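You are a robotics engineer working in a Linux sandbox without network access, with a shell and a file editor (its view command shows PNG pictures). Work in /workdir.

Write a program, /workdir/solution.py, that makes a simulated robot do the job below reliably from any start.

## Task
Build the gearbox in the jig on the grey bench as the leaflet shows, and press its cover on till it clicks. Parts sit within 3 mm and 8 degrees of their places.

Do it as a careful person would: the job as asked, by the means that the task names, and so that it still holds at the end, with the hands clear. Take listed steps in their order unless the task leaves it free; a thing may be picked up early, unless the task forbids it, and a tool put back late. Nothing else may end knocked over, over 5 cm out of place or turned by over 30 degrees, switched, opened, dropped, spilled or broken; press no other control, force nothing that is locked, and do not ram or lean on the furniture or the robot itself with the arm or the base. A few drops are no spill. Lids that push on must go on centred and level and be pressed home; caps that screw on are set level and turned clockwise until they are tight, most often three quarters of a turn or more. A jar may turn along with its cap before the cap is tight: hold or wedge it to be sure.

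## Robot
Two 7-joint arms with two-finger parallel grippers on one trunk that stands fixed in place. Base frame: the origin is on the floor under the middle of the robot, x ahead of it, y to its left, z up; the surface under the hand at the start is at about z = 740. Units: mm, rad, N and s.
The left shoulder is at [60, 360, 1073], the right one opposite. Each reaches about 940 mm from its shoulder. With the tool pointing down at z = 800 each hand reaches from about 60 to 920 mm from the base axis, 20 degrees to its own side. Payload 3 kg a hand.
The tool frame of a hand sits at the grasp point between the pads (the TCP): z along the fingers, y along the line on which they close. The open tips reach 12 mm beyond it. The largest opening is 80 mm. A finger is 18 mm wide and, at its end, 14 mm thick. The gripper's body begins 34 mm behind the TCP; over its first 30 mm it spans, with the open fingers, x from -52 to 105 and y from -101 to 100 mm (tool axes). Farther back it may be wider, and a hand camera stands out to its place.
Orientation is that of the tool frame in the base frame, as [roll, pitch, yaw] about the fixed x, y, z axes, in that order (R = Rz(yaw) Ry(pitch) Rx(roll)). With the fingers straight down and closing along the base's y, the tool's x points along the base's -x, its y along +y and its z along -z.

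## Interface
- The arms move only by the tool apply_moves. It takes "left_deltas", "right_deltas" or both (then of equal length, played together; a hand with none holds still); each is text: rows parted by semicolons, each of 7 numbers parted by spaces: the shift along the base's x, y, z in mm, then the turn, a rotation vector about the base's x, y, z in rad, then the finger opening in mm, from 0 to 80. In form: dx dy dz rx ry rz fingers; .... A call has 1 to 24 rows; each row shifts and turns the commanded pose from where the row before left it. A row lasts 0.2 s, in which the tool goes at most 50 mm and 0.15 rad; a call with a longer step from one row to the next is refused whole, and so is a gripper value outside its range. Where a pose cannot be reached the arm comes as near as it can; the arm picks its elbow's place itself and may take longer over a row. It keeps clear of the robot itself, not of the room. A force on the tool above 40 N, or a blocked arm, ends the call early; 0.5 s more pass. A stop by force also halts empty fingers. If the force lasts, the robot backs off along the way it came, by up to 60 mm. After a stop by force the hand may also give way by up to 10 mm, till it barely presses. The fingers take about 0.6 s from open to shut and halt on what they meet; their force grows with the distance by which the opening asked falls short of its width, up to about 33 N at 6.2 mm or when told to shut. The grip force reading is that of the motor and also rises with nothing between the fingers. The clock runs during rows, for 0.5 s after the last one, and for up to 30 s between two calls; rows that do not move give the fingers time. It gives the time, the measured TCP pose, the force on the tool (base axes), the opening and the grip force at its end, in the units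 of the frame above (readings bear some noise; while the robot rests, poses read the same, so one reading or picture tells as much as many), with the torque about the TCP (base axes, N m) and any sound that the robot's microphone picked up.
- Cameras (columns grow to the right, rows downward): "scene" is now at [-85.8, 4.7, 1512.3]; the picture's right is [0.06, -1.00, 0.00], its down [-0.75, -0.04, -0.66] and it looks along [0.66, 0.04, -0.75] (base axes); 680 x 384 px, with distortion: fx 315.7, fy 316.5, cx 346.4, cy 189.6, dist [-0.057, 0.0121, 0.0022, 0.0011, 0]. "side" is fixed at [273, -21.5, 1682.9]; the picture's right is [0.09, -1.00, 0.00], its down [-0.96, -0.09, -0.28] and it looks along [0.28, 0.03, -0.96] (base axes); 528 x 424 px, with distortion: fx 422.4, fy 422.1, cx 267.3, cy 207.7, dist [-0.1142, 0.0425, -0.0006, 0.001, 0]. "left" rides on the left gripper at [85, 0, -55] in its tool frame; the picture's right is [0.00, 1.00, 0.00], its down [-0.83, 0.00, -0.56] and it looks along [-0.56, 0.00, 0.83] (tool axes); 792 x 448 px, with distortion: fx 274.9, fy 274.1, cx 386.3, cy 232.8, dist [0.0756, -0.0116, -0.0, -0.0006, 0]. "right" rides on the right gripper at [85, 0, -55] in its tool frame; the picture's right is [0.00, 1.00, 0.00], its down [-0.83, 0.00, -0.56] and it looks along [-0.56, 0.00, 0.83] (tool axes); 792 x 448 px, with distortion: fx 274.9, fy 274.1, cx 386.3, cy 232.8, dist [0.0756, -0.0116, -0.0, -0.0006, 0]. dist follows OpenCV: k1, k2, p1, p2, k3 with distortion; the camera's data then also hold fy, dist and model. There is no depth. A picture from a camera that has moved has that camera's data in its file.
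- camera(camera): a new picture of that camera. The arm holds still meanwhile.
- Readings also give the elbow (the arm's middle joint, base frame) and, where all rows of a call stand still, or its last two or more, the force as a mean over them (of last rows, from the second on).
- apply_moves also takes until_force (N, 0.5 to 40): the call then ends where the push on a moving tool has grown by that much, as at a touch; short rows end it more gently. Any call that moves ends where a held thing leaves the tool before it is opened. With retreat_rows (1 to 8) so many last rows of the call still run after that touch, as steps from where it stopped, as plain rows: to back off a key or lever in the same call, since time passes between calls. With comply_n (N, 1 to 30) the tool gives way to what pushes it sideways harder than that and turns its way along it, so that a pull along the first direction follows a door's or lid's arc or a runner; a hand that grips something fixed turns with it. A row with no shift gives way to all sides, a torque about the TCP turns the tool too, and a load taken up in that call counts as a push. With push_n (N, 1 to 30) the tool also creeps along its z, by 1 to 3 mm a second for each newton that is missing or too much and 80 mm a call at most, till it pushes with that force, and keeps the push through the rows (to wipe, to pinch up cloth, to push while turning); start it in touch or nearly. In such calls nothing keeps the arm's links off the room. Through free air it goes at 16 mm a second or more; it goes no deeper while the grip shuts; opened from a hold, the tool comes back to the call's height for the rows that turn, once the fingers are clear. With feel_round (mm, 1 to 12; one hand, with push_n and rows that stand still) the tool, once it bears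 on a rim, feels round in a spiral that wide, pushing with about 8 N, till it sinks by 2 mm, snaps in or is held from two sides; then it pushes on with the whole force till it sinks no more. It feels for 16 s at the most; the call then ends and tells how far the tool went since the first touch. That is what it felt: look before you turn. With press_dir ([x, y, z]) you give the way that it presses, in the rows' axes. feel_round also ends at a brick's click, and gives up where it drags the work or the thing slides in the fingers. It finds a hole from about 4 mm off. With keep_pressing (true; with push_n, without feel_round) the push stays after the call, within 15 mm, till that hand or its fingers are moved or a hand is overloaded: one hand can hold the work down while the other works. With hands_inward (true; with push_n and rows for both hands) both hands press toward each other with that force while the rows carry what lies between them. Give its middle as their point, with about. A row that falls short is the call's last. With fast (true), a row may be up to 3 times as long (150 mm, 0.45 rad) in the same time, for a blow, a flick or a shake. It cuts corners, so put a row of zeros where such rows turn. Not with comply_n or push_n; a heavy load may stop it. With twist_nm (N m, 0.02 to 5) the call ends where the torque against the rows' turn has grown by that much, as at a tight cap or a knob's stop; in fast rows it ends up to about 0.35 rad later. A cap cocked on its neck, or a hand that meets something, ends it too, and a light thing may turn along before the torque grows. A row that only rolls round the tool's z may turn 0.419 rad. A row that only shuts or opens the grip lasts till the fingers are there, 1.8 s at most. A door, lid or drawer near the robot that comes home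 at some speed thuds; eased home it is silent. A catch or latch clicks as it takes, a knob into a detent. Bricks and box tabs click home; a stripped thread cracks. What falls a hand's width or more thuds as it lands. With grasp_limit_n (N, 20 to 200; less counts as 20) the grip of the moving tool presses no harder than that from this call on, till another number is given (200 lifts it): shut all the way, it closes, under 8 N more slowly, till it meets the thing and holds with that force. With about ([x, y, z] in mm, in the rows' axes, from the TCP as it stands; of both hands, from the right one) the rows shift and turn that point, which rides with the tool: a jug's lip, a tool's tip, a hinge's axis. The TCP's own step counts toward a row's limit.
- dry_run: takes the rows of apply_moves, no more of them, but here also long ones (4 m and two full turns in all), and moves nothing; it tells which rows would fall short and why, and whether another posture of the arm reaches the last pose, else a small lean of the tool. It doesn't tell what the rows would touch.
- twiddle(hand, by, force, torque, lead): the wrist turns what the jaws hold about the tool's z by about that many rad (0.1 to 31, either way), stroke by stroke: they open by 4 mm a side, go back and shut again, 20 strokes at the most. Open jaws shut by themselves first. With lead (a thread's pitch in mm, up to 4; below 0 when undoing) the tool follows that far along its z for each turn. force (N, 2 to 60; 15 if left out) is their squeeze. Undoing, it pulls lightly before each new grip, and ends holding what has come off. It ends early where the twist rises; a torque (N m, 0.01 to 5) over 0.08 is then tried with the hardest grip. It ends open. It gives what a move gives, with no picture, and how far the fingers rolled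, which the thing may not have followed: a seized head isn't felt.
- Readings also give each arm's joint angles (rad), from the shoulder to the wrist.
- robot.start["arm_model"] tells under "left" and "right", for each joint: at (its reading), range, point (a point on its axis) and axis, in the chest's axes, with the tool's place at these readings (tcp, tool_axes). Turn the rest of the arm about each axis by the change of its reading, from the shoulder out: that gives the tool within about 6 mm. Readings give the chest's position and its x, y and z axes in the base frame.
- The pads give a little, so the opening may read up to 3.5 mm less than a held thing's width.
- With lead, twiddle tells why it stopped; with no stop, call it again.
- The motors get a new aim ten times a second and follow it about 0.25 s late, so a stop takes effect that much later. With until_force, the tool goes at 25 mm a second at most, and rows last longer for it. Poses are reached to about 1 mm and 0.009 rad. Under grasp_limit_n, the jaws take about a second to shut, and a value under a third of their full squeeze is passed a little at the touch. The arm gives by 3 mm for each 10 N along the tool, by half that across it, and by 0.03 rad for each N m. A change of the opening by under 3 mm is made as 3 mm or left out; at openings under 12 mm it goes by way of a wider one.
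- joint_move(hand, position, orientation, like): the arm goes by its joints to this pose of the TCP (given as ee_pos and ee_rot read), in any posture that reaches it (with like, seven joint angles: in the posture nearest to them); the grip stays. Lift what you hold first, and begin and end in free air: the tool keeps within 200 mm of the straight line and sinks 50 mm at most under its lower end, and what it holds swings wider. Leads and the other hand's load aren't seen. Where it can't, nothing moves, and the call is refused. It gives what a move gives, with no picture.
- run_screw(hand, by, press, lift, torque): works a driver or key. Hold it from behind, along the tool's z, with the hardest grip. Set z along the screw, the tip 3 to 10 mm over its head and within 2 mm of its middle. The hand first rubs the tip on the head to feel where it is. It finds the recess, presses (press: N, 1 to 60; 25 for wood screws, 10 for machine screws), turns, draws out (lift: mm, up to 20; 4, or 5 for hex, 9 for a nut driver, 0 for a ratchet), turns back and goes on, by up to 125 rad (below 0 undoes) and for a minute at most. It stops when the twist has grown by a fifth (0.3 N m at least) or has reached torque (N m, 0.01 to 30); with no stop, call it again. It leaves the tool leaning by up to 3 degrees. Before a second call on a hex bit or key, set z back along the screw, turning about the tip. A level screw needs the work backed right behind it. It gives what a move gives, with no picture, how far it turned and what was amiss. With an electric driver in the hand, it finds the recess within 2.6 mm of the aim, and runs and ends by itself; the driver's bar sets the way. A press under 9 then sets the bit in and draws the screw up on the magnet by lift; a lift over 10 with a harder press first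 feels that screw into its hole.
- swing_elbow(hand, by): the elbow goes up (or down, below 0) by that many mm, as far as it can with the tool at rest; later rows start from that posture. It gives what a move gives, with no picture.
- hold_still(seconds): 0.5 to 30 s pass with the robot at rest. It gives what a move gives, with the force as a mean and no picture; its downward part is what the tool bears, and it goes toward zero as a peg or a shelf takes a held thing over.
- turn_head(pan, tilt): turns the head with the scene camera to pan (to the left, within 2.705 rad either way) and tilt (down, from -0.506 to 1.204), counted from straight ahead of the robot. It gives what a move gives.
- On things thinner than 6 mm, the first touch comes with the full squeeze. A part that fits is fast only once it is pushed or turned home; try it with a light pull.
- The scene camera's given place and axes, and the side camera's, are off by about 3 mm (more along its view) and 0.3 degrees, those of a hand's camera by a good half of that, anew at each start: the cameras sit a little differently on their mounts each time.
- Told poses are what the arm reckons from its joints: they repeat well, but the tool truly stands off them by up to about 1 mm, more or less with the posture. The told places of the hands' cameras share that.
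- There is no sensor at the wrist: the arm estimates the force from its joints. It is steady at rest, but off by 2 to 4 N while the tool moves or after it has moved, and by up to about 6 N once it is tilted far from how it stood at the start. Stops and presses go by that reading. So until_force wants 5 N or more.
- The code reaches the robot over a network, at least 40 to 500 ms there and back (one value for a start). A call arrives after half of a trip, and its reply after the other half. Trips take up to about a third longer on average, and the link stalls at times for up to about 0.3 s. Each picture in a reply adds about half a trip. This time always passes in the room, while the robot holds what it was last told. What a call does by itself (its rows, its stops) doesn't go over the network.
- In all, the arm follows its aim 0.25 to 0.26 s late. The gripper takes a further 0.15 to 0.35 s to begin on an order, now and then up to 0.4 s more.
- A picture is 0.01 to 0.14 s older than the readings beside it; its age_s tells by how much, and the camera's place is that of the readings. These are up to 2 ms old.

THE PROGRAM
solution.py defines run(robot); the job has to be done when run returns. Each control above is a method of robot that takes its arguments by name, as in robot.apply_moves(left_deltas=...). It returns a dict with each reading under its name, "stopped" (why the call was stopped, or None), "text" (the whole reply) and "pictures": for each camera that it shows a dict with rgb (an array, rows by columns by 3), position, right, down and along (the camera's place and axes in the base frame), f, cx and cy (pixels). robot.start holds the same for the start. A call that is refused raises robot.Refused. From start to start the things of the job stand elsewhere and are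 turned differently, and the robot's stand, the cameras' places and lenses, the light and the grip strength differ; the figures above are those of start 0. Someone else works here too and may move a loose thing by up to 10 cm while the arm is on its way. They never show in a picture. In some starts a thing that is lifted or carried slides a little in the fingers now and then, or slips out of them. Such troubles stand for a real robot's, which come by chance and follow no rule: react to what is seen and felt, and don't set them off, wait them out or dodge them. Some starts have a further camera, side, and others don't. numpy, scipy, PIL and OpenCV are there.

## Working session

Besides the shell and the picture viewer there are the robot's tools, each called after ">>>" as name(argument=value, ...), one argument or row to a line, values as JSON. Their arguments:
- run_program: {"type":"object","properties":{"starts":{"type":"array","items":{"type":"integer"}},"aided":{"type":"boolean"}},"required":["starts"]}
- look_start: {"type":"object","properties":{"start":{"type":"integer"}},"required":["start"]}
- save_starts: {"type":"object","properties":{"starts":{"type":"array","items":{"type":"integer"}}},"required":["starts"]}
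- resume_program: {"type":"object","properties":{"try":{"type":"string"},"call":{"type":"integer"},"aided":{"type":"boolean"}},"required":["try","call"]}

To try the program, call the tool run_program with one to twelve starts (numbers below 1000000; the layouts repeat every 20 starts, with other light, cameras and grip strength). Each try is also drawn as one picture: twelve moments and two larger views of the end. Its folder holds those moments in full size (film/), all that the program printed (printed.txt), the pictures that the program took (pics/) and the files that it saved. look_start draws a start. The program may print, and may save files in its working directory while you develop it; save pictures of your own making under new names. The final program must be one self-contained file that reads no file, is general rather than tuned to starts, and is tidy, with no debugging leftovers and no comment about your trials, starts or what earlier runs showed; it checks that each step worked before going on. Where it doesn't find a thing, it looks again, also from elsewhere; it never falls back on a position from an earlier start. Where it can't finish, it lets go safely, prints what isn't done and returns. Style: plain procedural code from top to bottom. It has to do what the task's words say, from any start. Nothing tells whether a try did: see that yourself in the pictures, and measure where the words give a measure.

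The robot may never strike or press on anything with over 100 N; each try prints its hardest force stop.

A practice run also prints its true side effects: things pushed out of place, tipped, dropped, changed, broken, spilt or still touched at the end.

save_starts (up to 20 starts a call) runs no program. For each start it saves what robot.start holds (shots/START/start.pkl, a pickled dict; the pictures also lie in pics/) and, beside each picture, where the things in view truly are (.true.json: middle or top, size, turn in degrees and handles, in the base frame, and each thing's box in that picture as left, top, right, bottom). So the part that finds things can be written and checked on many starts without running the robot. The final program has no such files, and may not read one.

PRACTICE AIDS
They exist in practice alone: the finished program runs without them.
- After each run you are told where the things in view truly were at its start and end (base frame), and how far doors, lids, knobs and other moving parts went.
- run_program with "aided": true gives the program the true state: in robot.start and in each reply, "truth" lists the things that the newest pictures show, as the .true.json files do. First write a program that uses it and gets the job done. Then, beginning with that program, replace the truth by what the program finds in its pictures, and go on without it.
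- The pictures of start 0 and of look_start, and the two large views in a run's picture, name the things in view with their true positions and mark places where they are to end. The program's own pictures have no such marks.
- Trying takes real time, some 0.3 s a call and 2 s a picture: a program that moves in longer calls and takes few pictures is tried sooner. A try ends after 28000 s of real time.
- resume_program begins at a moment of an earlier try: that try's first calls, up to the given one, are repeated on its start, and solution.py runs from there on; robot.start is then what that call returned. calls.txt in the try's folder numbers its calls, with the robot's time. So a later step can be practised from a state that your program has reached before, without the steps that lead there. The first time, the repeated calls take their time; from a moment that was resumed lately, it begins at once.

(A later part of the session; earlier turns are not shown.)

```bash
cd /workdir; cat dev/plan.py
```

```text
# ---------------------------------------------------------------- room for the hand

state = {}


SHOULDERS = {"left": np.array([60.0, 360.0, 1073.0]), "right": np.array([60.0, -360.0, 1073.0])}

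# Boxes round the gripper's body, its camera and the wrist in the tool's axes, each with the distance that it is to keep.
BODY = [((-31, 31), (-70, 70), (-105, -34), 5), ((-22, 22), (-101, 101), (-105, -34), 5),
        ((-53, -28), (-18, 18), (-78, -42), 5), ((31, 110), (-22, 22), (-80, -45), 5),
        ((-50, 50), (-50, 50), (-270, -105), 8)]


@lru_cache
def hand_boxes(narrow, wide):
    """Middles, half sizes and margins of the hand's boxes, the fingers' first, as they sweep between two openings."""
    finger = [((-9.2, 9.2), (narrow / 2, wide / 2 + 14), (-6, TIP), 0),
              ((-11, 11), (narrow / 2 + 4, wide / 2 + 28), (-34, -6), 1.5)]
    boxes = [(xs, side * np.array(ys), zs, margin) for xs, ys, zs, margin in finger for side in (1, -1)] + BODY
    spans = np.array([box[:3] for box in boxes], float)
    return spans.mean(axis=2), np.ptp(spans, axis=2) / 2, np.array([box[3] for box in boxes])


def bottoms(frame, gaps):
    """How low each of the hand's boxes reaches, with its margin."""
    middles, halves, margins = hand_boxes(*gaps)
    return carry(frame, middles)[:, 2] - halves @ np.abs(frame[2, :3]) - margins


def room(frame, gaps, pieces):
    """How many mm (5 at most) the hand has to spare at this pose, with the fingers anywhere between two openings."""
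    middles, halves, margins = hand_boxes(*gaps)
    least, bottom = 5.0, bottoms(frame, gaps).min()
    for piece in [bench_from(state["edge"])] + pieces:
        if least > -3 and piece["corners"][:, 2].max() + least > bottom:
            corners, normals = (piece["corners"] - frame[:3, 3]) @ frame[:3, :3], piece["planes"][:, :3] @ frame[:3, :3]
            if np.min(gaps_along(np.eye(3), corners, middles, halves) - margins) < least:
                axes = np.vstack([np.eye(3), normals, *np.cross(np.eye(3)[:, None], normals)])
                axes = unit(axes[np.linalg.norm(axes, axis=1) > 0.01])
                least = min(least, np.min(gaps_along(axes, corners, middles, halves) - margins))
    return least


def gaps_along(axes, corners, middles, halves):
    """For each box, the widest gap between it and the corners along any of the axes."""
    spans, centres, radii = corners @ axes.T, middles @ axes.T, halves @ np.abs(axes).T
    return (np.maximum(spans.min(axis=0) - centres, centres - spans.max(axis=0)) - radii).max(axis=1)


@lru_cache
def bench_from(edge):
    return block("", (edge, 2000), (-2000, 2000), (0, BENCH))


def bearing(hand, frame):
    return heading(frame[:3, 3] - SHOULDERS[hand])


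def wrist_angle(hand, frame):
    """How far the wrist is turned from the middle of its range at this pose, in degrees."""
    return (heading(frame[:3, 1]) - 90 - bearing(hand, frame) + 45 * np.sign(SHOULDERS[hand][1]) + 180) % 360 - 180


def strain(hand, frame):
    """0 for an easy pose, 1 where the arm's reach or the wrist's range ends."""
    x, y, z = carry(inverse(frame), SHOULDERS[hand])
    stretch = np.hypot(np.hypot(x, y) - 88, z + 207)
    return max(0.0, (stretch - 640) / 70, (abs(wrist_angle(hand, frame)) - 110) / 42)


def known_things(without=None):
    """The kit, the housing's walls and the parts where they were last seen."""
    pieces = placed(KIT + WALLS, state["housing"]) if "housing" in state else []
    for name, frame in state["parts"].items():
        if name != without:
            pieces += placed(MODELS[name], frame)
    return pieces


def obstacles(without=None):
    housing = placed(HOUSING, state["housing"]) if "housing" in state else []
    return state["leaflets"] + state["clutter"] + housing + known_things(without)


# ---------------------------------------------------------------- choosing a grip

def either_way(*angles):
    return [0] + [sign * angle for angle in angles for sign in (1, -1)]


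def grips(sites, width, tips, pitches=(0,), rolls=(0,), spins=(0,), slants=(0,), skews=(0,), slides=(0,),
          aside=0, sink=0, span=0, seats=False, cost=0):
    """A family of grips on a part, as frames of the tool in the part's axes.

    The fingers close along a site's y, and tips is where their ends lie from it. Pitches and rolls lean the tool on
    the part for good. Spins about a gear's axle count only while it takes the part, and so do slants, skews and
    slides, which the pads undo as they close. The fingers come down so far aside, along x, where they would graze
    the part. Only the grips that hold the part true to its axes are used to seat it.
    """
    found = []
    for site, tip, pitch, roll, twirl, slant, skew, slide, flip in product(
            sites, tips, pitches, rolls, spins, slants, skews, slides, (0, 180)):
        base = site @ turn("y", pitch) @ turn("x", roll)
        misfit = turn("y", twirl) @ turn("x", slant) @ turn("z", skew) @ shift(y=slide)
        tail = shift(*tip) @ shift(z=TIP) @ turn("z", flip) @ DOWN
        lean = abs(pitch) / 12 * seats + abs(roll) / 6 + abs(twirl) / 24 + (abs(slant) + abs(skew)) / 4 + abs(slide)
        found.append({"take": base @ misfit @ tail, "held": base @ tail, "aside": aside if flip else -aside, "sink": sink,
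                      "seats": seats, "slant": abs(slant), "width": width, "span": max(span, width + 2 * abs(slide)),
                      "cost": cost + lean})
    return found


def axle_grips(side, bare):
    """Pinches with the fingers' corners on a bare end of the axle, which is all that a gear askew in the housing offers.

    The fingers sink a little deeper than there is sure room for, so that they rest on the rim if the axle does.
    """
    found = []
    for pitch, inward, depth in product(range(0, 70, 10), (1.5, 2.5, 4), (0.2, 0.6, 1, 1.5, 2.5)):
        along = np.maximum([np.cos(np.radians(pitch)), np.sin(np.radians(pitch))], 0.01)
        covered = np.min((inward, depth + 0.5) / along)
        if covered > 1.4 and along @ (inward, depth) < bare - 0.2:
            found += grips([shift(y=10 * side) @ turn("z", 90 * side)], 1.5, [(9.2 - inward, 0, -depth)], [pitch],
                           skews=either_way(12, 24), sink=0.5, cost=30 - 2 * covered - 6 * min(depth, 1.5))
    return found


def gear_grips(wheel, diameter, bare):
    """Grips that only serve to move a gear: across its wheel, and on its axle."""
    across = [shift(y=wheel) @ ENDWISE]
    ends = [turn("x", side) @ shift(z=10) @ turn("z", twirl) for side in (90, -90) for twirl in range(0, 180, 30)]
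    return (grips(across, diameter, [(0, 0, -2)], ANY_PITCH, cost=2)
            + grips(across, diameter, [(x, 0, -0.7) for x in either_way(6)], ANY_PITCH, cost=8)
            + grips(ends, 1.5, [(x, 0, -2) for x in either_way(6.5)], cost=14)
            + axle_grips(-1, bare[0]) + axle_grips(1, bare[1])
            + grips(across, diameter, [(0, 0, -2)], ANY_PITCH[::2], skews=either_way(8, 16, 24),
                    slides=either_way(1.5, 3, 4.5), cost=16))


ENDWISE = turn("z", 90)
SPINS = either_way(12, 24)
ANY_PITCH = range(-180, 180, 6)
END_TIPS = [(0, 0, -2), (6, 0, -1.5), (-6, 0, -1.5)]
GRIPS = {
    "motor": grips([shift(-2)], 20, [(0, 0, -2)], either_way(6), seats=True)
    + grips([shift(-2), shift(3), shift(-7)], 20, [(0, 0, -2), (0, 0, -0.7)], either_way(6, 12), seats=True, cost=2)
    + grips([shift(-2), shift(3), shift(-7)], 20, [(0, 0, -2), (0, 0, -0.7)], either_way(12, 24), either_way(12, 20))
    + grips([shift(-2), shift(3), shift(-7)], 20, [(0, 0, -2), (0, 0, -0.7)], ANY_PITCH, cost=3)
    + grips([shift(-2)], 19, [(0, 0, 1.5), (0, 0, 3.5)], either_way(12, 24), either_way(6, 12, 20), cost=12)
    + grips([shift(0.5) @ ENDWISE], 31, [(0, 0, -3.5), (6, 0, -2), (-6, 0, -2)], range(-180, 180, 12), cost=8)
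    + grips([shift(0.5) @ ENDWISE], 31, [(0, 0, -3.5)], either_way(12, 24), cost=6),
    "crown gear": grips([shift(y=5.1)], 2.2, [(2, 0, 4)], spins=SPINS, seats=True)
    + grips([shift(y=5.1)], 2.2, [(2, 0, 4.8)], spins=SPINS, seats=True, cost=6)
    + grips([shift(y=5.1)], 2.2, [(2, 0, 4)], spins=SPINS, slants=(7, -7), seats=True, cost=22)
    + gear_grips(5.1, 13.8, (4.7, 3.8)),
    "spur gear": grips([shift(y=-3.55)], 2.3, [(4.5, 0, 2.7)], spins=SPINS, slants=either_way(7, 14), seats=True)
    + gear_grips(-3.55, 9.8, (2.5, 12.4)),
    "cam gear": grips([shift(y=-1.5)], 12.2, [(2, 0, 1.45)], spins=SPINS, slants=either_way(7), span=18.5, seats=True)
    + gear_grips(-6.35, 11.7, (2.4, 5.4)),
    "plunger": grips([shift(2)], 7.5, [(0, 0, -0.5)], either_way(6, 12, 24), slants=either_way(10), seats=True)
    + grips([ENDWISE], 30, END_TIPS + [(x, 0, -0.3) for x in either_way(3, 6)], ANY_PITCH, cost=2),
    "lever": grips([shift(2)], 6.4, [(0, 0, 0)], either_way(6, 12, 24), slants=either_way(10), seats=True)
    + grips([shift(5) @ ENDWISE], 27.1, END_TIPS, ANY_PITCH, cost=2)
    + sum((grips([shift(18.6, 0, 7.9) @ turn("y", -25) @ turn("z", skew) @ shift(-14.3) @ ENDWISE for skew in either_way(3, 6)],
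                 28.6, [(side * (9.2 - depth), 0, -depth) for side in (1, -1)], range(-150, 151, 3), cost=26 - 14 * depth)
           for depth in (0.3, 0.8, 1.3)), [])
    + grips([shift(-2, 0, -2.9) @ turn("x", side) for side in (90, -90)], 13, [(0, 0, -2), (5, 0, -2), (-5, 0, -2)],
            either_way(6, 12, 24), cost=2),
    "cover": grips([shift(-3, 0, 1.5), shift(-20, 0, 1.5)], 24, [(0, 0, 0), (0, 0, 2)], either_way(6),
                   slants=either_way(6, 12), seats=True)
    + grips([shift(-18.85, 7.7, 5) @ ENDWISE], 72.1, [(11.4, 0, -3.5)], range(-45, 1, 9), aside=3, cost=4)
    + grips([shift(-18.85, -7.7, 5) @ ENDWISE], 72.1, [(-11.4, 0, -3.5)], range(0, 46, 9), aside=-3, cost=4),
}
# How far above its seat each part is let go at the least and at the most, in mm.
DROPS = {"motor": (6.2, 6.2), "crown gear": (4, 6.5), "spur gear": (4, 6.5), "cam gear": (4, 6.5), "plunger": (6, 9.5),
         "lever": (3, 7), "cover": (2.3, 4)}


def tightness(spare):
    """The cost of having only so many mm to spare."""
    return 2 * max(0.0, 2 - spare) + 6 * max(0.0, 1 - spare) if spare > 0.1 else np.inf


def way_to_take(frame, hold, pieces):
    """The cost of coming to this pose with the fingers well open or only just open, and their openings shut and open."""
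    ways = []
    for play in (3.5, 6):
        gaps = hold["width"], hold["span"] + play
        spare = room(frame, gaps, pieces)
        if spare < 0.1:
            return min(ways + [(np.inf, gaps)])
        ways.append((6 - play + tightness(min(spare, room(frame @ shift(z=-12), gaps, pieces))), gaps))
    return min(ways)


def hand_cost(hand, frame):
    """The cost of the arm's strain at this pose, and of the failures that it has had there."""
    load = strain(hand, frame)
    doubt = sum(cost for other, pose, cost in state["doubts"]
                if other == hand and np.all(np.abs(frame - pose)[:3] < [0.15, 0.15, 0.15, 8]))
    return 10 * load ** 2 + doubt if load < 1 else np.inf


def free_spots(name):
    """Two places with room all round for the part and the fingers: one near the jig, one by the bench's front edge."""
    size, pieces, spots = np.ptp(corners_of(MODELS[name]), axis=0).max(), obstacles(name), []
    for xs in (np.arange(state["edge"] + 130, 620, 10), [state["edge"] + 65]):
        grid = np.stack(np.meshgrid(xs, np.arange(-250, 251, 10), [BENCH + 2]), -1).reshape(-1, 3)
        clear = np.minimum(distances(grid, pieces), size / 2 + 70)
        spots.append(grid[np.argmax(clear - 0.05 * np.linalg.norm(grid - state["housing"][:3, 3], axis=1)), :2])
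    return spots


TIPPY = ("motor", "plunger", "lever")
HALFWAY = 50


@lru_cache
def rests(name):
    """The poses in which the part may be let go over the bench, each with its cost.

    A part that lies upside down is turned over by way of a costly halfway pose.
    """
    rolls = either_way(4, 8, 16, 24)
    ways = [(roll, 0, abs(roll) / 2) for roll in rolls]
    if name == "lever":
        ways = [(roll, 25, abs(roll) / 2) for roll in either_way(3, 6)]
    if name in ("lever", "plunger"):
        ways += [(side + roll, 0, HALFWAY + abs(roll) / 2) for side in (90, -90) for roll in rolls]
    if name == "motor":
        ways += [(0, -lean, lean / 2) for lean in (12, 24, 36)]
        ways += [(0, -90 - lean, HALFWAY + abs(lean) / 2) for lean in either_way(5, 10, 15)]
    frames = [(turn("y", pitch) @ turn("x", roll), cost) for roll, pitch, cost in ways]
    return [(shift(z=BENCH + 0.5 - lowest(MODELS[name], frame)) @ frame, cost) for frame, cost in frames]


def way_to_lay(name, hand, hold, spots, budget):
    """The cost of the best pose of the tool from which the part comes to lie free and well turned, and that pose.

    At the spot by the bench's edge only the fingers are over the bench, so the hand can lean further.
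    """
    pieces, best = obstacles(name), (budget, None)
    seat_yaw = heading((state["housing"] @ SEATS[name])[:3, 0])
    for (spot, boxes, extra), (rest, cost) in product(zip(spots, (None, 4), (0, 8)), rests(name)):
        fall = max(0.0, BENCH + 0.9 - bottoms(rest @ hold["held"], hold["gaps"])[:boxes].min())
        for yaw in either_way(30, 60, 90, 120, 150) + [180]:
            total = cost + extra + fall + abs(yaw) / 45
            if fall > (4.5 if name in TIPPY and cost < HALFWAY else 12) or total >= best[0]:
                break
            frame = shift(*spot, fall) @ turn("z", seat_yaw + yaw) @ rest @ hold["held"]
            total += hand_cost(hand, frame)
            wrist_clear = frame[2, 2] < -0.64 or carry(frame, (0, 0, -120))[0] < state["edge"]
            if total < best[0] and wrist_clear and room(frame, hold["gaps"], pieces) > 0.4:
                best = total, frame
    return best


def sideways_aim(name):
    """How far beside its seat a part is let go. The cam gear's wheel has to pass close beside the spur gear's."""
    if name == "cam gear" and "spur gear" in state["parts"]:
        return np.clip(difference(state["housing"] @ SEATS["spur gear"], state["parts"]["spur gear"])[1] - 0.3, -0.6, 0)
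    return 0.15 if name == "spur gear" else 0.0


def way_to_seat(name, hand, hold):
    """The cost of the lowest pose of the tool from which the part can drop into its seat, and that pose."""
    pieces, (least, most) = obstacles(name), DROPS[name]
    for drop in np.arange(least, most + 0.1, 0.5):
        frame = state["housing"] @ shift(0, sideways_aim(name), drop) @ SEATS[name] @ hold["held"]
        if hand_cost(hand, frame) < np.inf and room(frame, hold["gaps"], pieces) > 0.9:
            return hand_cost(hand, frame) + drop - least, frame
    return np.inf, None


def surroundings(name):
    """The obstacles round the part. A gear in the rack tells best where the rack's posts are."""
    errors = state["parts"][name][:3, 3] - carry(state["housing"], RACK_SLOTS)
    error = errors[np.argmin(np.linalg.norm(errors, axis=1))]
    return placed(obstacles(name), shift(*error * (np.linalg.norm(error) < 3)))


def choose(name, preferred, inside):
    """The best plan for bringing the part to its seat, or else to a free spot from which that can be done.

    Inside the housing a part has no room to turn as the pads close. A cover that lies on it is to come off.
    """
    frame, pieces, spots = state["parts"][name], surroundings(name), free_spots(name)
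    holds = sorted((hold for hold in GRIPS[name] if hold["slant"] <= 10 or not inside), key=lambda hold: hold["cost"])
    best = {"cost": np.inf}
    for seats, hold in product((False,) if inside and name == "cover" else (True, False), holds):
        take = frame @ hold["take"]
        cost = hold["cost"] + (0 if seats else 15) + 4 * (1 + take[2, 2])
        if cost >= best["cost"] or take[2, 2] > -0.6 or (seats and not hold["seats"]):
            continue
        extra, gaps = way_to_take(take, hold, pieces)
        cost, hold = cost + extra, dict(hold, gaps=gaps)
        for hand in SHOULDERS:
            so_far = cost + hand_cost(hand, take) + (hand != preferred)
            if so_far < best["cost"]:
                rest, put = (way_to_seat(name, hand, hold) if seats
                             else way_to_lay(name, hand, hold, spots, best["cost"] - so_far))
                if put is not None and so_far + rest < best["cost"]:
                    best = dict(hold, cost=so_far + rest, hand=hand, take=take, put=put, seats=seats)
    return best if best["cost"] < np.inf else None


def choose_nudge(name):
    """The hand, and the start and end of the stroke of its shut fingers, that best move the part into the open.

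    The fingers push from behind, or drag the part by its top where there is no room behind it.
    """
    points, pieces, best = carry(state["parts"][name], corners_of(MODELS[name])), obstacles(name), (np.inf, None)
    top, behind_jig = points[:, 2].max(), points[:, 0].mean() - state["housing"][0, 3]
    for course, depth in product(range(0, 360, 15), (1.3, 2, 3.5, 5.5)):
        way = turn("z", course)[:3, 0]
        clear = [np.min(distances(points + far * way, pieces)) for far in (3, 10, 25)]
        caught = points[points[:, 2] > top - depth]
        leads = (0, 6, 8.5) if depth < 2 else (np.min((caught - caught.mean(axis=0)) @ way) - 11.5,)
        for hand, flip, aside, lead, lean in product(SHOULDERS, (0, 180), (0, 9, -9), leads, (0, 25, 45)):
            edge = lead + 9.2 - depth * np.tan(np.radians(lean))
            start, end = (shift(*caught.mean(axis=0)[:2], top - depth) @ turn("z", course) @ shift(edge + far, aside)
                          @ turn("y", lean) @ shift(-9.2, 0, TIP) @ turn("z", flip) @ DOWN for far in (0, 28))
            cost = (hand_cost(hand, start) - min(clear[-1], 20) / 2 - 2 * depth + (abs(aside) + max(lead, 0) + lean) / 5
                    + max(0.0, behind_jig / 2 + 12 * way[0]) + 30 * (min(clear) < -1.5))
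            if cost < best[0] and min(room(start + share * (end - start), (0, 0), pieces) for share in (0, 0.5, 1)) > 0.6:
                best = cost, (hand, start, end)
    return best[1]
```

```bash
cd /workdir; cat dev/motion.py; cat dev/log.py
```

```text
# ---------------------------------------------------------------- moving

PARKING = {"left": (380, 420, 1000), "right": (330, -600, 950)}


def tool(hand):
    frame = shift(*state["readings"][hand + "_ee_pos"])
    frame[:3, :3] = Rotation.from_euler("xyz", state["readings"][hand + "_ee_rot"]).as_matrix()
    return frame


def opening(hand):
    return state["readings"][hand + "_finger_gap"]


def gaps_of(hand):
    return (round(opening(hand)),) * 2


def push_on(hand):
    return np.linalg.norm(state["readings"][hand + "_wrist_force"])


def holding(hand, width):
    return state["readings"][hand + "_finger_force"] > 5 and max(0.5, width - 3.7) < opening(hand) < width + 1


def upright(x, y, z, yaw=0.0):
    return shift(x, y, z) @ turn("z", yaw) @ DOWN


def steps(start, end, pace):
    """The straight way from start to end in equal steps: their count, and the shift and turn of each."""
    travel = end[:3, 3] - start[:3, 3]
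    twist = Rotation.from_matrix(end[:3, :3] @ start[:3, :3].T).as_rotvec()
    count = int(max(1, np.ceil(np.linalg.norm(travel) / pace), np.ceil(np.linalg.norm(twist) / 0.14)))
    return count, travel / count, twist / count


def deltas(hand, rows):
    return {hand + "_deltas": "; ".join(" ".join("%.5f" % value for value in row) for row in rows)}


def play(hand, rows, **options):
    for first in range(0, len(rows), 24):
        state["readings"] = state["robot"].apply_moves(**deltas(hand, rows[first:first + 24]), **options)
        state["sounds"] += str(state["readings"].get("heard") or "")
        if state["readings"]["stopped"]:
            return False
    return True


def go(hand, *frames, pace=40.0, **options):
    """Moves through the frames in straight lines. Returns whether the hand got there unhindered."""
    rows, start, gap = [], state["aim"][hand], state["gap"][hand]
    if np.any(np.abs(difference(start, tool(hand))) > [1.5] * 3 + [0.015] * 3):
        start = tool(hand)
    for frame in frames:
        count, travel, twist = steps(start, frame, pace)
        rows += [[*travel, *twist, gap]] * count + [[0] * 6 + [gap]]
        start = frame
    arrived = play(hand, rows, **options) and np.all(np.abs(difference(start, tool(hand))) < [4] * 3 + [0.04] * 3)
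    state["aim"][hand] = start if arrived else tool(hand)
    return arrived


def grip(hand, gap):
    state["gap"][hand] = gap
    play(hand, [[0] * 6 + [gap]] * 2)
    return opening(hand)


def settle(hand, held, goal, within):
    """Brings held (a frame in the tool's axes) to goal, to within so many mm along the goal's axes.

    The joints move in small steps, so slightly different aims are tried till one lands well.
    """
    bias = np.zeros(6)
    for attempt in range(40):
        dither = state["random"].uniform(-1, 1, 6) * [0.2, 0.2, 0.2, 0.005, 0.005, 0.005] * (attempt > 0)
        if not go(hand, nudged(goal, bias + dither) @ inverse(held), pace=8) or push_on(hand) > 10:
            return False
        error = difference(goal, tool(hand) @ held)
        if np.all(np.abs(error[:3]) <= np.array(within) * (1 + attempt / np.array([25, 25, 10]))):
            return True
        bias = np.clip(bias - error / (attempt + 3), *np.outer([-1, 1], [1.5, 1.5, 0.7] + [0.015] * 3))
    return False


def swing(hand, start, end):
    """Frames on the way from start to end, such that the wrist turns within its range and a leaning tool is righted."""
    first, last = wrist_angle(hand, start), wrist_angle(hand, end)
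    far = abs(last - first + bearing(hand, end) - bearing(hand, start)) > 100
    frames = []
    for share in np.linspace(0, 1, 4)[[start[2, 2] > -0.87, far, far, end[2, 2] > -0.87]]:
        frame = shift(*(start[:3, 3] + share * (end[:3, 3] - start[:3, 3]))) @ DOWN
        frames.append(frame @ turn("z", wrist_angle(hand, frame) - first - share * (last - first)))
    return frames + [end]


def way_room(hand, frames, pieces):
    """The least room that the hand has on its way through the frames."""
    least, start = 5.0, tool(hand)
    for frame in frames:
        count, travel, twist = steps(start, frame, 20)
        for k in range(1, count + 1):
            between = spin(k * twist) @ start
            between[:3, 3] = start[:3, 3] + k * travel
            least = min(least, room(between, gaps_of(hand), pieces))
        start = frame
    return least


def travel(hand, goal, without=None):
    """Goes to goal over the things on the bench, drawing back from tall ones where it has to."""
    start, pieces, ways = tool(hand), obstacles(without), []
    for back, height in ((0, 800), (0, 840), (50, 840), (100, 860), (170, 880)):
        up, over = (shift(z=max(0.0, height - frame[2, 3])) @ frame for frame in (start, goal))
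        frames = [up, shift(-back) @ up] + swing(hand, shift(-back) @ up, shift(-back) @ over) + [over, goal]
        frames = [frame for frame, last in zip(frames, [start] + frames) if np.abs(frame - last).max() > 1e-6]
        ways.append((way_room(hand, frames, pieces), frames))
        if ways[-1][0] >= min(5.0, room(goal, gaps_of(hand), pieces)) - 0.5:
            break
    least, frames = max(ways, key=lambda way: way[0])
    return least > -2 and go(hand, *frames)


def in_reach(hand, goal):
    rows, start = [], tool(hand)
    for frame in swing(hand, start, shift(z=50) @ goal) + [goal]:
        count, travel, twist = steps(start, frame, 40)
        rows.append([*count * travel, *count * twist, state["gap"][hand]])
        start = frame
    return "short" not in state["robot"].dry_run(**deltas(hand, rows))["text"]


def park(hand):
    """Takes the hand aside. An arm that has wound itself up gets its first posture back there."""
    joints = hand + "_joint angles"
    home = state["robot"].start[joints]
    if travel(hand, upright(*PARKING[hand])) and abs(state["readings"][joints][2] - home[2]) < 0.8:
        return
    go(hand, shift(z=max(0.0, 900 - tool(hand)[2, 3])) @ tool(hand))
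    with suppress(state["robot"].Refused):
        state["readings"] = state["robot"].joint_move(
            hand=hand, position=list(PARKING[hand]), orientation=[np.pi, 0, np.pi], like=list(home))
        state["aim"][hand] = tool(hand)


def use(hand):
    """Clears the work area of the other hand."""
    state["hand"] = hand
    for other, place in PARKING.items():
        if other != hand and np.linalg.norm(tool(other)[:3, 3] - place) > 10:
            park(other)


# ---------------------------------------------------------------- looking

def take_picture(camera):
    return state["robot"].camera(camera=camera)["pictures"][camera]


def look(hand):
    return make_view(take_picture(hand), tool(hand) @ state["mount"][hand], placed(fingers(opening(hand)), tool(hand)))


def look_from_head(pan, tilt):
    state["readings"] = state["robot"].turn_head(pan=pan, tilt=tilt)
    picture = take_picture("scene")
    camera = shift(*picture["position"])
    camera[:3, :3] = np.transpose([picture["right"], picture["down"], picture["along"]])
    return make_view(picture, camera)


def calibrate(hand):
    shots = []
    for gap in (25, 80):
        grip(hand, gap)
        shots.append((take_picture(hand), opening(hand)))
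    state["mount"][hand], share = fit_mount(shots)
    return share


def open_wide(hand):
    """Takes the fingers out of the camera's way, high enough not to sweep anything aside."""
    use(hand)
    if opening(hand) < 75:
        go(hand, shift(z=max(0.0, 800 - tool(hand)[2, 3])) @ tool(hand))
        grip(hand, 80)


def survey(x, offset):
    """Pictures of the whole work area from both hands."""
    views = []
    for hand, side in (("left", 1), ("right", -1)):
        open_wide(hand)
        for frame in [shift(x, side * (y + offset), 890) @ turn("y", 15) @ DOWN for y in (400, 280, 160, 40)] + [
                upright(x - 40, side * 130, 900)]:
            if travel(hand, frame):
                views.append(look(hand))
    return views


def viewpoints(hand, spot, yaw):
    """Three poses from which the hand sees the spot closely, turned as nearly to yaw as there is room for."""
    pieces = obstacles()
    choices = sorted((abs(twist) / 30 + back / 20 + rise / 15, twist, back, rise)
                     for twist in range(-150, 181, 30) for back in range(0, 126, 25) for rise in (0, 25))
    for _, twist, back, rise in choices:
        place = shift(*spot[:2], max(spot[2], BENCH + 12) + 35 + rise) @ turn("z", yaw + twist)
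        frames = [place @ shift(x - back, y) @ DOWN for x, y in ((0, -40), (0, 40), (15, 0), (40, 0), (65, 0))]
        usable = list(takewhile(lambda frame: strain(hand, frame) < 1 and room(frame, (80, 80), pieces) > 3, frames))
        if len(usable) > 2:
            return usable[:2] + usable[-1:]
    return []


def look_round(hand, spot, yaw):
    open_wide(hand)
    return [look(hand) for frame in viewpoints(hand, spot, yaw) if travel(hand, frame)]


# DEBUG
import pickle, time
np.set_printoptions(precision=1, suppress=True, linewidth=170)
LOG, TR, KEEP = [], {}, []
NAMES = {'motor': 'pinion motor', 'crown gear': 'yellow crown gear', 'spur gear': 'blue spur gear', 'cam gear': 'green cam gear', 'plunger': 'white plunger', 'lever': 'black lever', 'cover': 'labelled cover', 'housing': 'open housing'}
CALLS = [0]
def log(*a):
    with open('log.txt', 'a') as f: print('%4d %4.0f' % (CALLS[0], state['readings']['t']), *a, file=f)
def dd(a, b):
    d = difference(a, b); d[3:] *= 57.3; return d
def take_picture(camera):
    r = state["robot"].camera(camera=camera)
    for t in r.get('truth', []): TR[t['name']] = t
    return r["pictures"][camera]
def tr(name, F=None):
    t = TR.get(NAMES[name])
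    if not t: return ''
    return 'T%s y%d t%d' % (np.array(t['centre']) - middle_of(name, F) if F is not None else np.array(t['centre']), t['yaw'], t['tilt'])
def keep(tag, views, name, frame, **k):
    with open('keep.pkl', 'ab') as f:
        pickle.dump(dict(tag=tag, views=[dict(v, maps={}, rgb=cv2.imencode('.png', v['rgb'])[1]) for v in views], name=name, frame=frame, housing=state['housing'], parts=dict(state['parts']), truth=dict(TR), call=CALLS[0], **k), f)
def descr(F):
    return '%s y%d p%d r%d' % (F[:3, 3], (yaw_of(F) + 180) % 360 - 180, np.degrees(np.arcsin(F[2, 0])), np.degrees(np.arcsin(F[2, 1])))
def note(name, hand, views, found, guess):
    F, s = max(found, key=lambda r: r[1])
    e = dd(state['housing'] @ SEATS[name], F)
    log('look', name, hand, ['%.2f' % r[1] for r in found], 'SEAT %s' % e if np.linalg.norm(e[:3]) < 15 else 'at %s moved %s' % (F[:3, 3], dd(guess, F)), tr(name, F), 'H', state['housing'][:3, 3])
    keep('look', views, name, F, guess=guess)
def note_hand(name, hand, view, frame, seen, share):
    sight = unit(middle_of(name, frame) - view["camera"][:3, 3]); d = middle_of(name, seen) - middle_of(name, frame)
    r = view['camera'][:3, 0]; extra = ''
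    H = state['housing']
    if np.linalg.norm(frame[:2, 3] - H[:2, 3]) < 45 and name != 'cover':
        around = placed(JIG, H) + placed(MODELS[name], frame) + [p for n, f in state['parts'].items() for p in placed(MODELS[n], f)]
        H2, s2 = fit(HOUSING, H, [view], (2, 2, .01, .01, .01, 1), around=around, spacing=1)
        extra = 'Hagain %s %.2f' % (dd(H @ shift(SEATS[name][0, 3]), H2 @ shift(SEATS[name][0, 3]))[[0, 1, 5]], s2)
    log('   hand', np.array([d @ r, d @ np.cross(sight, r), d @ sight]), dd(frame, seen)[3:], '%.2f' % share, 'gap', opening(hand), tr(name, frame), extra)
    keep('hand', [view], name, frame, tool=tool(hand), seen=seen)
def note_plan(name, p):
    if p is None: log('NO PLAN', name)
    else: log('plan', name, p['hand'], 'seat' if p['seats'] else 'RELAY', 'c%.1f' % p['cost'], p['gaps'], 'take', descr(p['take']), 'put', descr(p['put']), 'drop %.1f' % (p['put'] @ inverse(p['held']) - state['housing'] @ SEATS[name])[2, 3])
def note_press(hand, force):
    log('press', force, '%.1f' % (tool(hand)[2, 3] - state['housing'][2, 3] - TIP), state['readings'].get('heard'), state['readings'][hand + '_wrist_force'])
class Spy:
    def __init__(self, robot): self.robot = robot; self.start = robot.start; self.Refused = robot.Refused
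    def __getattr__(self, key):
        def call(**k):
            r = getattr(self.robot, key)(**k); CALLS[0] += 1
            if r.get('stopped') or r.get('heard'): log('!!', key, {a: b for a, b in k.items() if 'deltas' not in a}, r.get('stopped'), r.get('heard'))
            return r
        return call
def wrap(name, show=lambda r: not r):
    f = globals()[name]
    def g(*a, **k):
        r = f(*a, **k)
        if show(r): log('..', name, [x for x in a if isinstance(x, (str, int))], r if np.isscalar(r) or r is None else '')
        return r
    globals()[name] = g
for n in ('travel', 'settle', 'in_reach', 'look_at', 'fit_housing'): wrap(n)
wrap('take', lambda r: r is None); wrap('search', lambda r: True); wrap('nudge', lambda r: True); wrap('calibrate', lambda r: True)
_ready = get_ready
def get_ready():
    r = _ready()
    t = TR.get('gearbox leaflet')
    if t:
        L = shift(*t['centre'][:2], 740) @ turn('z', t['yaw'] + 90) @ shift(-96.5)
        log('leaflet', [carry(inverse(L), p['corners'][[0, 3]])[:, :2].ravel() for p in state['leaflets']])
    log('ready', [n for n in MODELS if n not in state['parts'] or NAMES[n] in TR and np.linalg.norm(np.array(TR[NAMES[n]]['centre']) - middle_of(n, state['parts'][n])) > 5], len(state['clutter']))
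    return r
_run = run
def run(robot):
    t0 = time.time()
    _run(Spy(robot))
    T = dict(TR); T.update({t['name']: t for t in state['readings'].get('truth', [])})
    if all(n in T for n in NAMES.values()):
        H = shift(*T['open housing']['centre']) @ turn('z', T['open housing']['yaw']) @ shift(z=6)
        log('final', *['%s%s' % (n[:3], np.r_[carry(inverse(H), T[NAMES[n]]['centre']) - middle_of(n, SEATS[n]), (T[NAMES[n]]['yaw'] - T['open housing']['yaw'] + 90) % 180 - 90, T[NAMES[n]]['tilt'] * ('gear' not in n)].round().astype(int)) for n in MODELS])
    log('end', round(time.time() - t0))
```

```bash
cd /workdir; sh /tmp/l.sh 081_start129 | tail -30; grep -n "plunger" -A3 runs/081_start129/log.txt | tail -40; cat /tmp/l.sh; cat /tmp/t.py; cat /tmp/k.py
```

```text
 219 275 look cam gear left ['0.99'] at [575.2 162.8 760.4]  T[-0.2 0.2 -0.4] y-90 t0
 221 275 plan cam gear left RELAY c17.5 (11.7, 17.7) take [568.8 162.8 770.3] y0 p0 r0 put [463.7 -0. 756.3] y0 p0 r0 drop -12.1
 250 311 look cam gear left ['0.91'] at [470.6 1.1 745.3]  T[0.4 -0.1 -0.3] y-89 t18
 252 311 plan cam gear left seat c0.2 (12.2, 24.5) take [471.6 -1. 758.7] y-92 p0 r-11 put [614.1 28.8 776. ] y-89 p0 r0 drop 4.0
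 296 359 look cam gear left ['1.01'] SEAT [-0.4 -0. 0.2 0.9 -0.1 -0.2] T[0.7 -0. -0.6] y-90 t22
 310 373 look plunger left ['1.02'] at [575.2 -110.2 757.6]  T[-0.2 0.3 -0.6] y90 t0
 312 373 plan plunger left seat c1.5 (7.5, 13.5) take [575.2 -108.1 769. ] y-89 p0 r0 put [615.6 -4.2 773.5] y-89 p0 r0 drop 7.5
 345 411 look plunger left ['0.98'] SEAT [0.1 0.3 0.3 -0.3 -0. -0. ] T[-0.1 0. -1.1] y90 t0
 359 426 look lever left ['1.02'] at [499.5 102.3 749.5]  T[-0.1 0.7 0.3] y-109 t25
 361 426 plan lever left seat c1.4 (6.4, 12.4) take [497.4 95.6 759.5] y-108 p25 r0 put [620.7 15.6 773.6] y-89 p0 r0 drop 4.0
 413 484 look lever left ['0.91'] SEAT [-0.3 0.3 0.9 2.7 2. 1.1] T[-0.3 -0.2 -0.6] y-89 t0
 419 492 look motor left ['1.03'] SEAT [-0.3 -0.6 -0.4 0.2 0.1 0. ] T[0.1 0.7 -0.2] y-90 t0
 425 499 look crown gear left ['0.93'] SEAT [0.4 0.5 0.4 -0.8 -0.1 -0.3] T[-0.1 0.4 -0.8] y-90 t68
 431 505 look spur gear left ['0.94'] SEAT [-0.1 0.5 0.3 1.2 -0.1 -0.1] T[-0. 0.4 -0.8] y-90 t22
 437 512 look cam gear left ['1.03'] SEAT [-0.5 -0.6 0.4 -0.6 -0.1 -0.9] T[0.2 0.4 -0.8] y-90 t22
 443 519 look plunger left ['1.03'] SEAT [-0. 0.3 0.3 -0.3 -0.2 -0.1] T[-0.2 0.7 -0.9] y90 t0
 449 527 look lever left ['0.89'] SEAT [-0.2 0.4 0.8 2.8 2.2 0.9] T[-0.3 -0.3 -0.7] y-89 t0
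 457 535 look cover left ['1.03'] at [720.2 -37.5 740.7]  T[-0.2 -0.4 -1.4] y-95 t0
 459 535 plan cover left RELAY c19.4 (72.1, 78.1) take [735.8 -20.1 758.5] y175 p26 r0 put [444. 48.8 758.2] y179 p26 r0 drop -20.4
 470 554 !!  {'until_force': 8} stopped in row 2 (left hand): touch
 486 574 look cover left ['1.01'] at [427.5 30.5 740.8]  T[0.4 0.5 -1.5] y-91 t0
 488 574 plan cover left seat c0.0 (24, 30) take [427.8 33.6 756.3] y-91 p0 r0 put [615.7 33.8 778.7] y-89 p0 r0 drop 2.3
 526 616 look cover left ['0.99'] SEAT [0.3 -0.2 0.9 -1.6 -0.1 0.2] T[-0.5 0.5 -0.4] y-90 t0
 529 620 !!  {'until_force': 5} stopped in row 2 (left hand): touch
 529 621 press 5 10.0 None [-1.3, -1.1, 3.1]
 530 623 press 15 9.7 None [-4.4, 0.8, 14.3]
 531 623 !!  {'push_n': 25} None snap
 531 625 press 25 8.5 snap [-10.6, 3.8, 25.2]
 536 632 final mot[0 -1 0 0 0] cro[0 -1 0 -1 0] spu[0 0 0 0 0] cam[0 -1 0 0 0] plu[-1 -4 0 0 0] lev[0 0 1 0 0] cov[1 -1 -1 0 0]
 536 632 end 1248
33: 310  373 look plunger left ['1.02'] at [ 575.2 -110.2  757.6] moved [ 0.4 -0.1  0.5 -0.   1.  -0.6] T[-0.2  0.3 -0.6] y90 t0 H [615.4  29.8 760.6]
34: 312  373 plan plunger left seat c1.5 (7.5, 13.5) take [ 575.2 -108.1  769. ] y-89 p0 r0 put [615.6  -4.2 773.5] y-89 p0 r0 drop 7.5
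35- 315  378    hand [-0.3 -0.4 -0.3] [-0.  -0.   0.1] 0.96 gap 13.4 T[-0.2  0.3 -0.6] y90 t0 
36- 326  389    hand [-0.1 -0.1 -0.4] [0.  0.1 0.1] 0.68 gap 6.4 T[ 0.1  0.3 -0.6] y90 t0 
37- 329  393    hand [-0.  -0.  -0.5] [-0.   0.1 -0. ] 0.77 gap 6.4 T[-0.4 -0.1 -0.6] y90 t1 Hagain [-0.9 -0.2  0.1] 0.42
38: 345  411 look plunger left ['0.98'] SEAT [ 0.1  0.3  0.3 -0.3 -0.  -0. ] T[-0.1  0.  -1.1] y90 t0 H [615.4  30.  760.8]
39- 359  426 look lever left ['1.02'] at [499.5 102.3 749.5] moved [ 0.3  0.2 -0.5 -1.7  1.7 -0.3] T[-0.1  0.7  0.3] y-109 t25 H [615.3  30.2 760.7]
40- 361  426 plan lever left seat c1.4 (6.4, 12.4) take [497.4  95.6 759.5] y-108 p25 r0 put [620.7  15.6 773.6] y-89 p0 r0 drop 4.0
41- 364  431    hand [ 0.1 -0.1  1.6] [ 0.1  0.1 -0.1] 0.98 gap 12.5 T[-0.1  0.7  0.3] y-109 t25 
--
49: 443  519 look plunger left ['1.03'] SEAT [-0.   0.3  0.3 -0.3 -0.2 -0.1] T[-0.2  0.7 -0.9] y90 t0 H [615.6  30.4 760.7]
50- 449  527 look lever left ['0.89'] SEAT [-0.2  0.4  0.8  2.8  2.2  0.9] T[-0.3 -0.3 -0.7] y-89 t0 H [615.6  30.7 760.9]
51- 457  535 look cover left ['1.03'] at [720.2 -37.5 740.7] moved [-0.6 -0.6  0.9 -0.3  0.  -0.1] T[-0.2 -0.4 -1.4] y-95 t0 H [615.6  30.7 760.9]
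52- 459  535 plan cover left RELAY c19.4 (72.1, 78.1) take [735.8 -20.1 758.5] y175 p26 r0 put [444.   48.8 758.2] y179 p26 r0 drop -20.4
# usage: l.sh run from to
cat /workdir/runs/$1/log.txt | awk -v a=${2:-0} -v b=${3:-9999} '$1>=a && $1<=b' | grep -v "${4:-   hand}" | sed 's/ H \[.*//; s/; the commanded pose.*//; s/  */ /g; s/\[ /[/g; s/the force on the tool changed by as much as was asked/touch/; s/apply_moves//; s/moved \[[^]]*\]//' | cut -c1-170
import sys; sys.path.insert(0,'/workdir/dev')
from data import *
np.set_printoptions(precision=1,suppress=True,linewidth=200)
run,n=sys.argv[1:3]
last=None
for k in kept(run):
    t=k['truth'].get(NAMES[n]); h=k['truth'].get('open housing')
    if t:
        s=(tuple(np.round(t['centre'],1)),round(t['yaw']),round(t['tilt']))
        if s!=last: print(k['call'],k['tag'],k['name'],[float(x) for x in s[0]],s[1:], h and h['centre'])
        last=s
import sys; sys.path.insert(0,'/workdir/dev')
from data import *
ims=[];lab=[]
for a in sys.argv[1:]:
    run,calls=a.split(':'); K=kept(run)
    for c in calls.split(','):
        seat=c.endswith('s'); c=int(c.rstrip('s'))
        for k in K:
            if k['call']==c:
                n=k['name']; F=k['housing']@SEATS[n] if seat else k['frame']; e=140 if n=='cover' else 50
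                for v in k['views']:
                    ims.append(over(v,MODELS[n],F,e,e*.8,300/e,around=known_of(k),right=v['camera'][:3,0])); lab.append(f'{c} {n}')
sheet(ims,5 if len(ims)%3 else 3 if len(ims)<10 else 6,labels=lab)
```

```bash
cd /workdir; cat dev/find.py; ls runs/081_start129 runs/081_start129/film
```

```text
# ---------------------------------------------------------------- finding things

# Lowest and highest brightness, red over green, blue over green and saturation, counted against the bench's grey.
COLOUR_RANGES = {"blue": ((0.2, 0, 1.3, 0), (2, 0.9, 99, 1)), "green": ((0.2, 0, 0, 0), (2, 0.72, 0.85, 1)),
                 "yellow": ((0.3, 1.1, 0, 0), (2, 1.55, 0.5, 1)), "orange": ((0.3, 1.7, 0, 0), (2, 99, 0.8, 1)),
                 "white": ((1.25, 0.9, 0.9, 0), (9, 1.1, 1.1, 1)), "black": ((0, 0.8, 0.8, 0), (0.52, 1.2, 1.25, 1)),
                 "any": ((0.2, 0, 0, 0.35), (2, 99, 99, 1))}

# The ways in which each part may lie, as turns about its x and y.
POSTURES = {"motor": [(0, 0), (0, -90), (0, 22), (0, -22), (45, 0), (-45, 0), (90, 0)],
            "crown gear": [(20.5, 0), (0, 0), (-58, 0)],
            "spur gear": [(0, 0), (-18.5, 0), (38, 0)],
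            "cam gear": [(0, 0), (-11, 0), (65, 0)],
            "plunger": [(0, 0), (84, 0), (-84, 0), (117, 0), (-117, 0), (180, 0)],
            "lever": [(0, 25), (0, 0), (0, 50), (55, 15), (-55, 15), (90, 0), (-90, 0), (180, -15)],
            "cover": [(0, 0), (30, 0), (-30, 0)]}

WORK_MIDDLE, WORK_REACH = np.array([580, 0]), np.array([310, 450])


def colour_marks(view, colour, known):
    """2 on pixels of this colour, 0 on those that the fingers or known things of this colour cover, else 1."""
    light = view["rgb"] / np.median(view["rgb"], axis=(0, 1)) + 1e-3
    traits = np.dstack([light.mean(axis=2), light[..., 0] / light[..., 1], light[..., 2] / light[..., 1],
                        np.ptp(light, axis=2) / light.max(axis=2)])
    marks = 1 + cv2.inRange(traits, *COLOUR_RANGES[colour]) // 255
    for piece in view["blockers"] + [piece for piece in known if colour in (piece["colour"], "any")]:
        ring = cv2.convexHull(project(view, piece["corners"]).round().astype(np.int32))
        cv2.fillConvexPoly(marks, ring, 0)
        cv2.polylines(marks, [ring], True, 0, 5)
    return marks


def blobs(colour, views, middle, reach, step, known):
    """Clouds of points just above the bench that have this colour in most views that show them."""
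    lines = [np.arange(-half, half, step) + centre for centre, half in zip(middle, reach)]
    grid = np.stack(np.meshgrid(*lines, np.arange(BENCH + 2, RIM + 6, 3), indexing="ij"), -1).astype(np.float32)
    flat = grid.reshape(len(grid), -1, 3)
    seen, votes = np.zeros((2, *flat.shape[:2]), np.uint8)
    for view in views:
        marks = cv2.dilate(colour_marks(view, colour, known), np.ones((3, 3), np.uint8))
        found = cv2.remap(marks, project(view, flat).astype(np.float32), None, cv2.INTER_NEAREST)
        seen += found > 0
        votes += found > 1
    labels, _ = ndimage.label(((votes >= 2) & (votes >= 0.7 * seen)).reshape(grid.shape[:3]), np.ones((3, 3, 3)))
    return [grid[box][labels[box] == index + 1].astype(float) for index, box in enumerate(ndimage.find_objects(labels))]


def long_axis(cloud):
    return np.linalg.eigh(np.cov(cloud[:, :2].T, bias=True))[1][:, -1]


def best_views(views, point, count):
    """The nearest views that show the point."""
    eyes = [view["camera"][:3, 3] for view in views]
    showing = [(np.linalg.norm(point - eye), index) for index, (view, eye) in enumerate(zip(views, eyes))
               if in_picture(view, project(view, point), 15) and first_hits(view["blockers"], eye, [point - eye])[0] < 0]
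    return [views[index] for _, index in sorted(showing)[:count]]


def find_leaflets(head_view, views):
    """The frames of the two leaflets: where a bright sheet of their size best stands out from the bench."""
    rim = [(0, y, 5) for y in np.linspace(-195, 195, 14)] + [(x, y, 5 + 2 * x) for y in (-210, 210) for x in (10, 20, 30)]
    inward = np.array([(2.7, 0, 5.4)] * 14 + [(0, 6, 0)] * 3 + [(0, -6, 0)] * 3)
    feet = np.stack(np.meshgrid(np.arange(600, 1050, 5), np.arange(-950, 700, 8), [BENCH]), -1).reshape(-1, 1, 3)
    yaws, scores = np.arange(-24, 25, 2), []
    for yaw in yaws:
        inner, outer = (sample(colour_map(head_view, "paper"), project(head_view, feet + carry(turn("z", yaw), rim + step)))
                        for step in (inward, -inward))
        scores.append(np.clip(inner - outer, -10, 25).mean(axis=1) * (outer.min(axis=1) > 0))
    scores, frames = np.array(scores), []
    for _ in range(2):
        which, where = np.unravel_index(np.argmax(scores), scores.shape)
        guess = shift(*feet[where, 0]) @ turn("z", yaws[which])
        if scores.max() > 10:
            frames.append(fit(LEAFLET, guess, [head_view] + views, (10, 10, 0.1, 0.1, 0.1, 3), (5, 3, 2), spacing=8)[0])
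        scores[:, np.abs(feet[:, 0, 1] - guess[1, 3]) < 400] = 0
    return frames


def find_bench_edge(head_view):
    """The x of the bench's front edge: the first place, coming from the jig, where the picture turns dark."""
    xs = np.arange(470, 100, -2)
    grid = np.stack(np.meshgrid(xs, np.arange(-150, 151, 10), [BENCH]), -1)[:, :, 0]
    light = np.median(sample(colour_map(head_view, "white"), project(head_view, grid)), axis=0)
    return xs[np.argmax(np.r_[light[:-1] < 0.7 * np.median(light[:20]), True])]


def find_kit(views):
    """The frame of the jig with its holders, and how well it fits."""
    results = [(None, 0.0)]
    for cloud in blobs("orange", views, WORK_MIDDLE, WORK_REACH, 3, []):
        middle, along = cloud.mean(axis=0), long_axis(cloud)
        lengths = (cloud[:, :2] - middle[:2]) @ along
        if 90 < np.ptp(lengths) < 150:
            for way in (along, -along):
                guess = shift(*middle[:2] + along * (lengths.min() + lengths.max()) / 2, RIM) @ turn("z", heading(way))
                results.append(fit(KIT + HOUSING, guess, views, (9, 9, 0.1, 0.1, 0.1, 5), (10, 8, 5, 3, 2), spacing=5))
    return max(results, key=lambda result: result[1])


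def find_clutter(views, known):
    """Upright prisms round the other colourful things on the bench."""
    clouds = [cloud for cloud in blobs("any", views, WORK_MIDDLE, WORK_REACH + 100, 4, known)
              if len(cloud) > 50 and np.median(distances(cloud, known)) > 20]
    return [solid("", np.vstack([cloud * [1, 1, 0] + [x, y, z] for x, y in product((-2, 2), repeat=2)
                                 for z in (BENCH, BENCH + 38)])) for cloud in clouds]


def shows_tabs(view, frame):
    """Whether the motor's two brass tabs stand out from its blue cap on the top side of this frame."""
    grid = np.stack(np.meshgrid([-14.2, -13.5, -12.8], np.arange(-5.5, 5.6, 0.5), [7.6]), -1)[:, :, 0]
    red, _, blue = sample(view["rgb"].astype(np.float32), project(view, carry(frame, grid))).T
    brass = (red - blue) / (red + blue + 1)
    return np.max(np.minimum(brass[:, :6].max(axis=1), brass[:, -6:].max(axis=1)) - brass[:, 9:14].mean(axis=1)) > 0.2


def shading_misfit(model, frame, view, middle):
    """How much of the light and shade in a strip round middle is not explained by the faces of the model at frame."""
    along, across = (grid.reshape(-1, 1) for grid in np.meshgrid(np.arange(-18, 18, 0.4), np.arange(-6, 6, 0.4)))
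    eye = view["camera"][:3, 3]
    points = middle[:3, 3] + along * middle[:3, 0] + across * unit(np.cross(middle[:3, 3] - eye, middle[:3, 0]))
    light = sample(colour_map(view, "white"), project(view, points[None]))[0]
    which, normals = first_hits(placed(model, frame), eye, points - eye)
    beside = which[:, None] < 0
    terms = np.hstack([~beside, normals, np.maximum(normals[:, 2:], 0), beside, beside * along, beside * across])
    return np.std(light - terms @ np.linalg.lstsq(terms, light, rcond=None)[0]) / (np.std(light) + 1e-6)


def filling(model, frame, view):
    """The share of points inside the model at which the view has the model's colour."""
    points = np.vstack([(piece["corners"].mean(axis=0) * (1 - share) + piece["corners"] * share)
                        for piece in model for share in (0.25, 0.5, 0.75)])
    pixels = project(view, carry(frame, points)).astype(np.float32)
    return np.mean(cv2.remap(colour_marks(view, model[0]["colour"], []), pixels[None], None, cv2.INTER_NEAREST) == 2)


def completed(name, frame, share, views, around):
    """Settles what a part's outline tells little about. Returns the frame and how well it fits.

    A gear's x is set level, the motor's z goes by its tabs, the plunger is tried in each way that it can rest, and
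    the lever has to be dark all over, unlike a shadow's edge.
    """
    model = MODELS[name]
    if "gear" in name:
        return frame @ spin([0, np.arctan2(frame[2, 0], frame[2, 2]), 0]), share
    if name == "motor":
        sights = unit(np.array([view["camera"][:3, 3] - frame[:3, 3] for view in views]))
        facing = max(frame, frame @ turn("x", 180), key=lambda side: np.max(sights @ side[:3, 2]))
        return facing if any(shows_tabs(view, facing) for view in views) else facing @ turn("x", 180), share
    if name == "plunger":
        level = frame @ spin([-np.arctan2(frame[2, 1], frame[2, 2]), 0, 0])
        results = [fit(model, level @ turn("z", yaw) @ turn("x", roll), views, (2, 2, 2, 0.02, 4, 4), (3, 2), around, 0.4)
                   for yaw in (0, 180) for roll, _ in POSTURES[name]]
        cradled = frame[2, 3] > BENCH + 10
        return max(results, key=lambda result: result[1] + 0.06 * (cradled and result[0][2, 2] > 0.9)
                   - np.mean([shading_misfit(model, result[0], view, frame) for view in views]))
    if name == "lever":
        share *= min(1.0, np.mean([filling(model, frame, view) for view in views]) / 0.4)
    return frame, share


def possible(model, frame, around):
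    """Whether a part could lie like this, without being sunk into the bench or into other things."""
    sunk = distances(carry(frame, corners_of(model)), around) < -1.5
    return lowest(model, frame) > BENCH - 4 and sunk.mean() < 0.1


def lies_flat(name, middle, around):
    """The motor, whose grey outline tells little on the bench, can only rest on a flat face where nothing props it up."""
    return name == "motor" and distances(middle, around) > 17


def pose_in(name, cloud, views, around):
    """The part's pose that best explains a cloud of its colour, and how well it does."""
    model = MODELS[name]
    coloured = corners_of([piece for piece in model if piece["colour"] == model[0]["colour"]])
    centre, middle = ((points.min(axis=0) + points.max(axis=0)) / 2 for points in (coloured, cloud))
    views = best_views(views, middle, 3)
    if len(views) < 2:
        return None, 0.0
    wide = 4 * views[0]["f"] / np.linalg.norm(middle - views[0]["camera"][:3, 3])
    tilt = 0.3 if lies_flat(name, middle, around) else 8
    rough = []
    for roll, pitch in POSTURES[name][:2 if tilt < 1 else None]:
        for yaw in heading(long_axis(cloud)) + np.arange(0, 360, 180 if name == "cover" else 30):
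            guess = shift(*middle) @ turn("z", yaw) @ turn("y", pitch) @ turn("x", roll) @ shift(*-centre)
            height = lowest(model, guess) - BENCH
            for sink in (0, height) if 2 < abs(height) < 12 else (0,):
                rough.append(fit(model, shift(z=-sink) @ guess, views, (5, 5, 5, tilt, tilt, 20),
                                 (wide, wide, wide / 2, 3), around, 1.5))
    rough.sort(key=lambda result: -result[1])
    results = [fit(model, frame, views, (3, 3, 3, tilt, tilt, 10), (4, 3, 2, 2), around) for frame, _ in rough[:5]]
    results = [result for result in results if possible(model, result[0], around)]
    return completed(name, *max(results, key=lambda result: result[1]), views, around) if results else (None, 0.0)


def find_part(name, views, middle, reach, known):
    """The poses, best first, at which the views may show the part within reach of middle, each with how well it fits."""
    model = MODELS[name]
    size = np.ptp(corners_of(model), axis=0).max()
    step = 1.0 if max(reach) < 100 else 2.0
    results = []
    for cloud in blobs(model[0]["colour"], views, middle, reach, step, known):
        extent = np.ptp(cloud[:, :2], axis=0).max()
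        if len(cloud) * step ** 2 > 60 and size / 4 < extent < 1.2 * size + 16:
            results.append(pose_in(name, cloud, views, known))
    return sorted((result for result in results if result[1] > 0), key=lambda result: -result[1])
runs/081_start129:
calls.txt
film
film.png
keep.pkl
log.txt
pics
printed.txt
solution.py

runs/081_start129/film:
00_0s.png
01_19s.png
02_74s.png
03_108s.png
04_135s.png
05_169s.png
06_211s.png
07_263s.png
08_328s.png
09_429s.png
10_531s.png
11_632s.png
```

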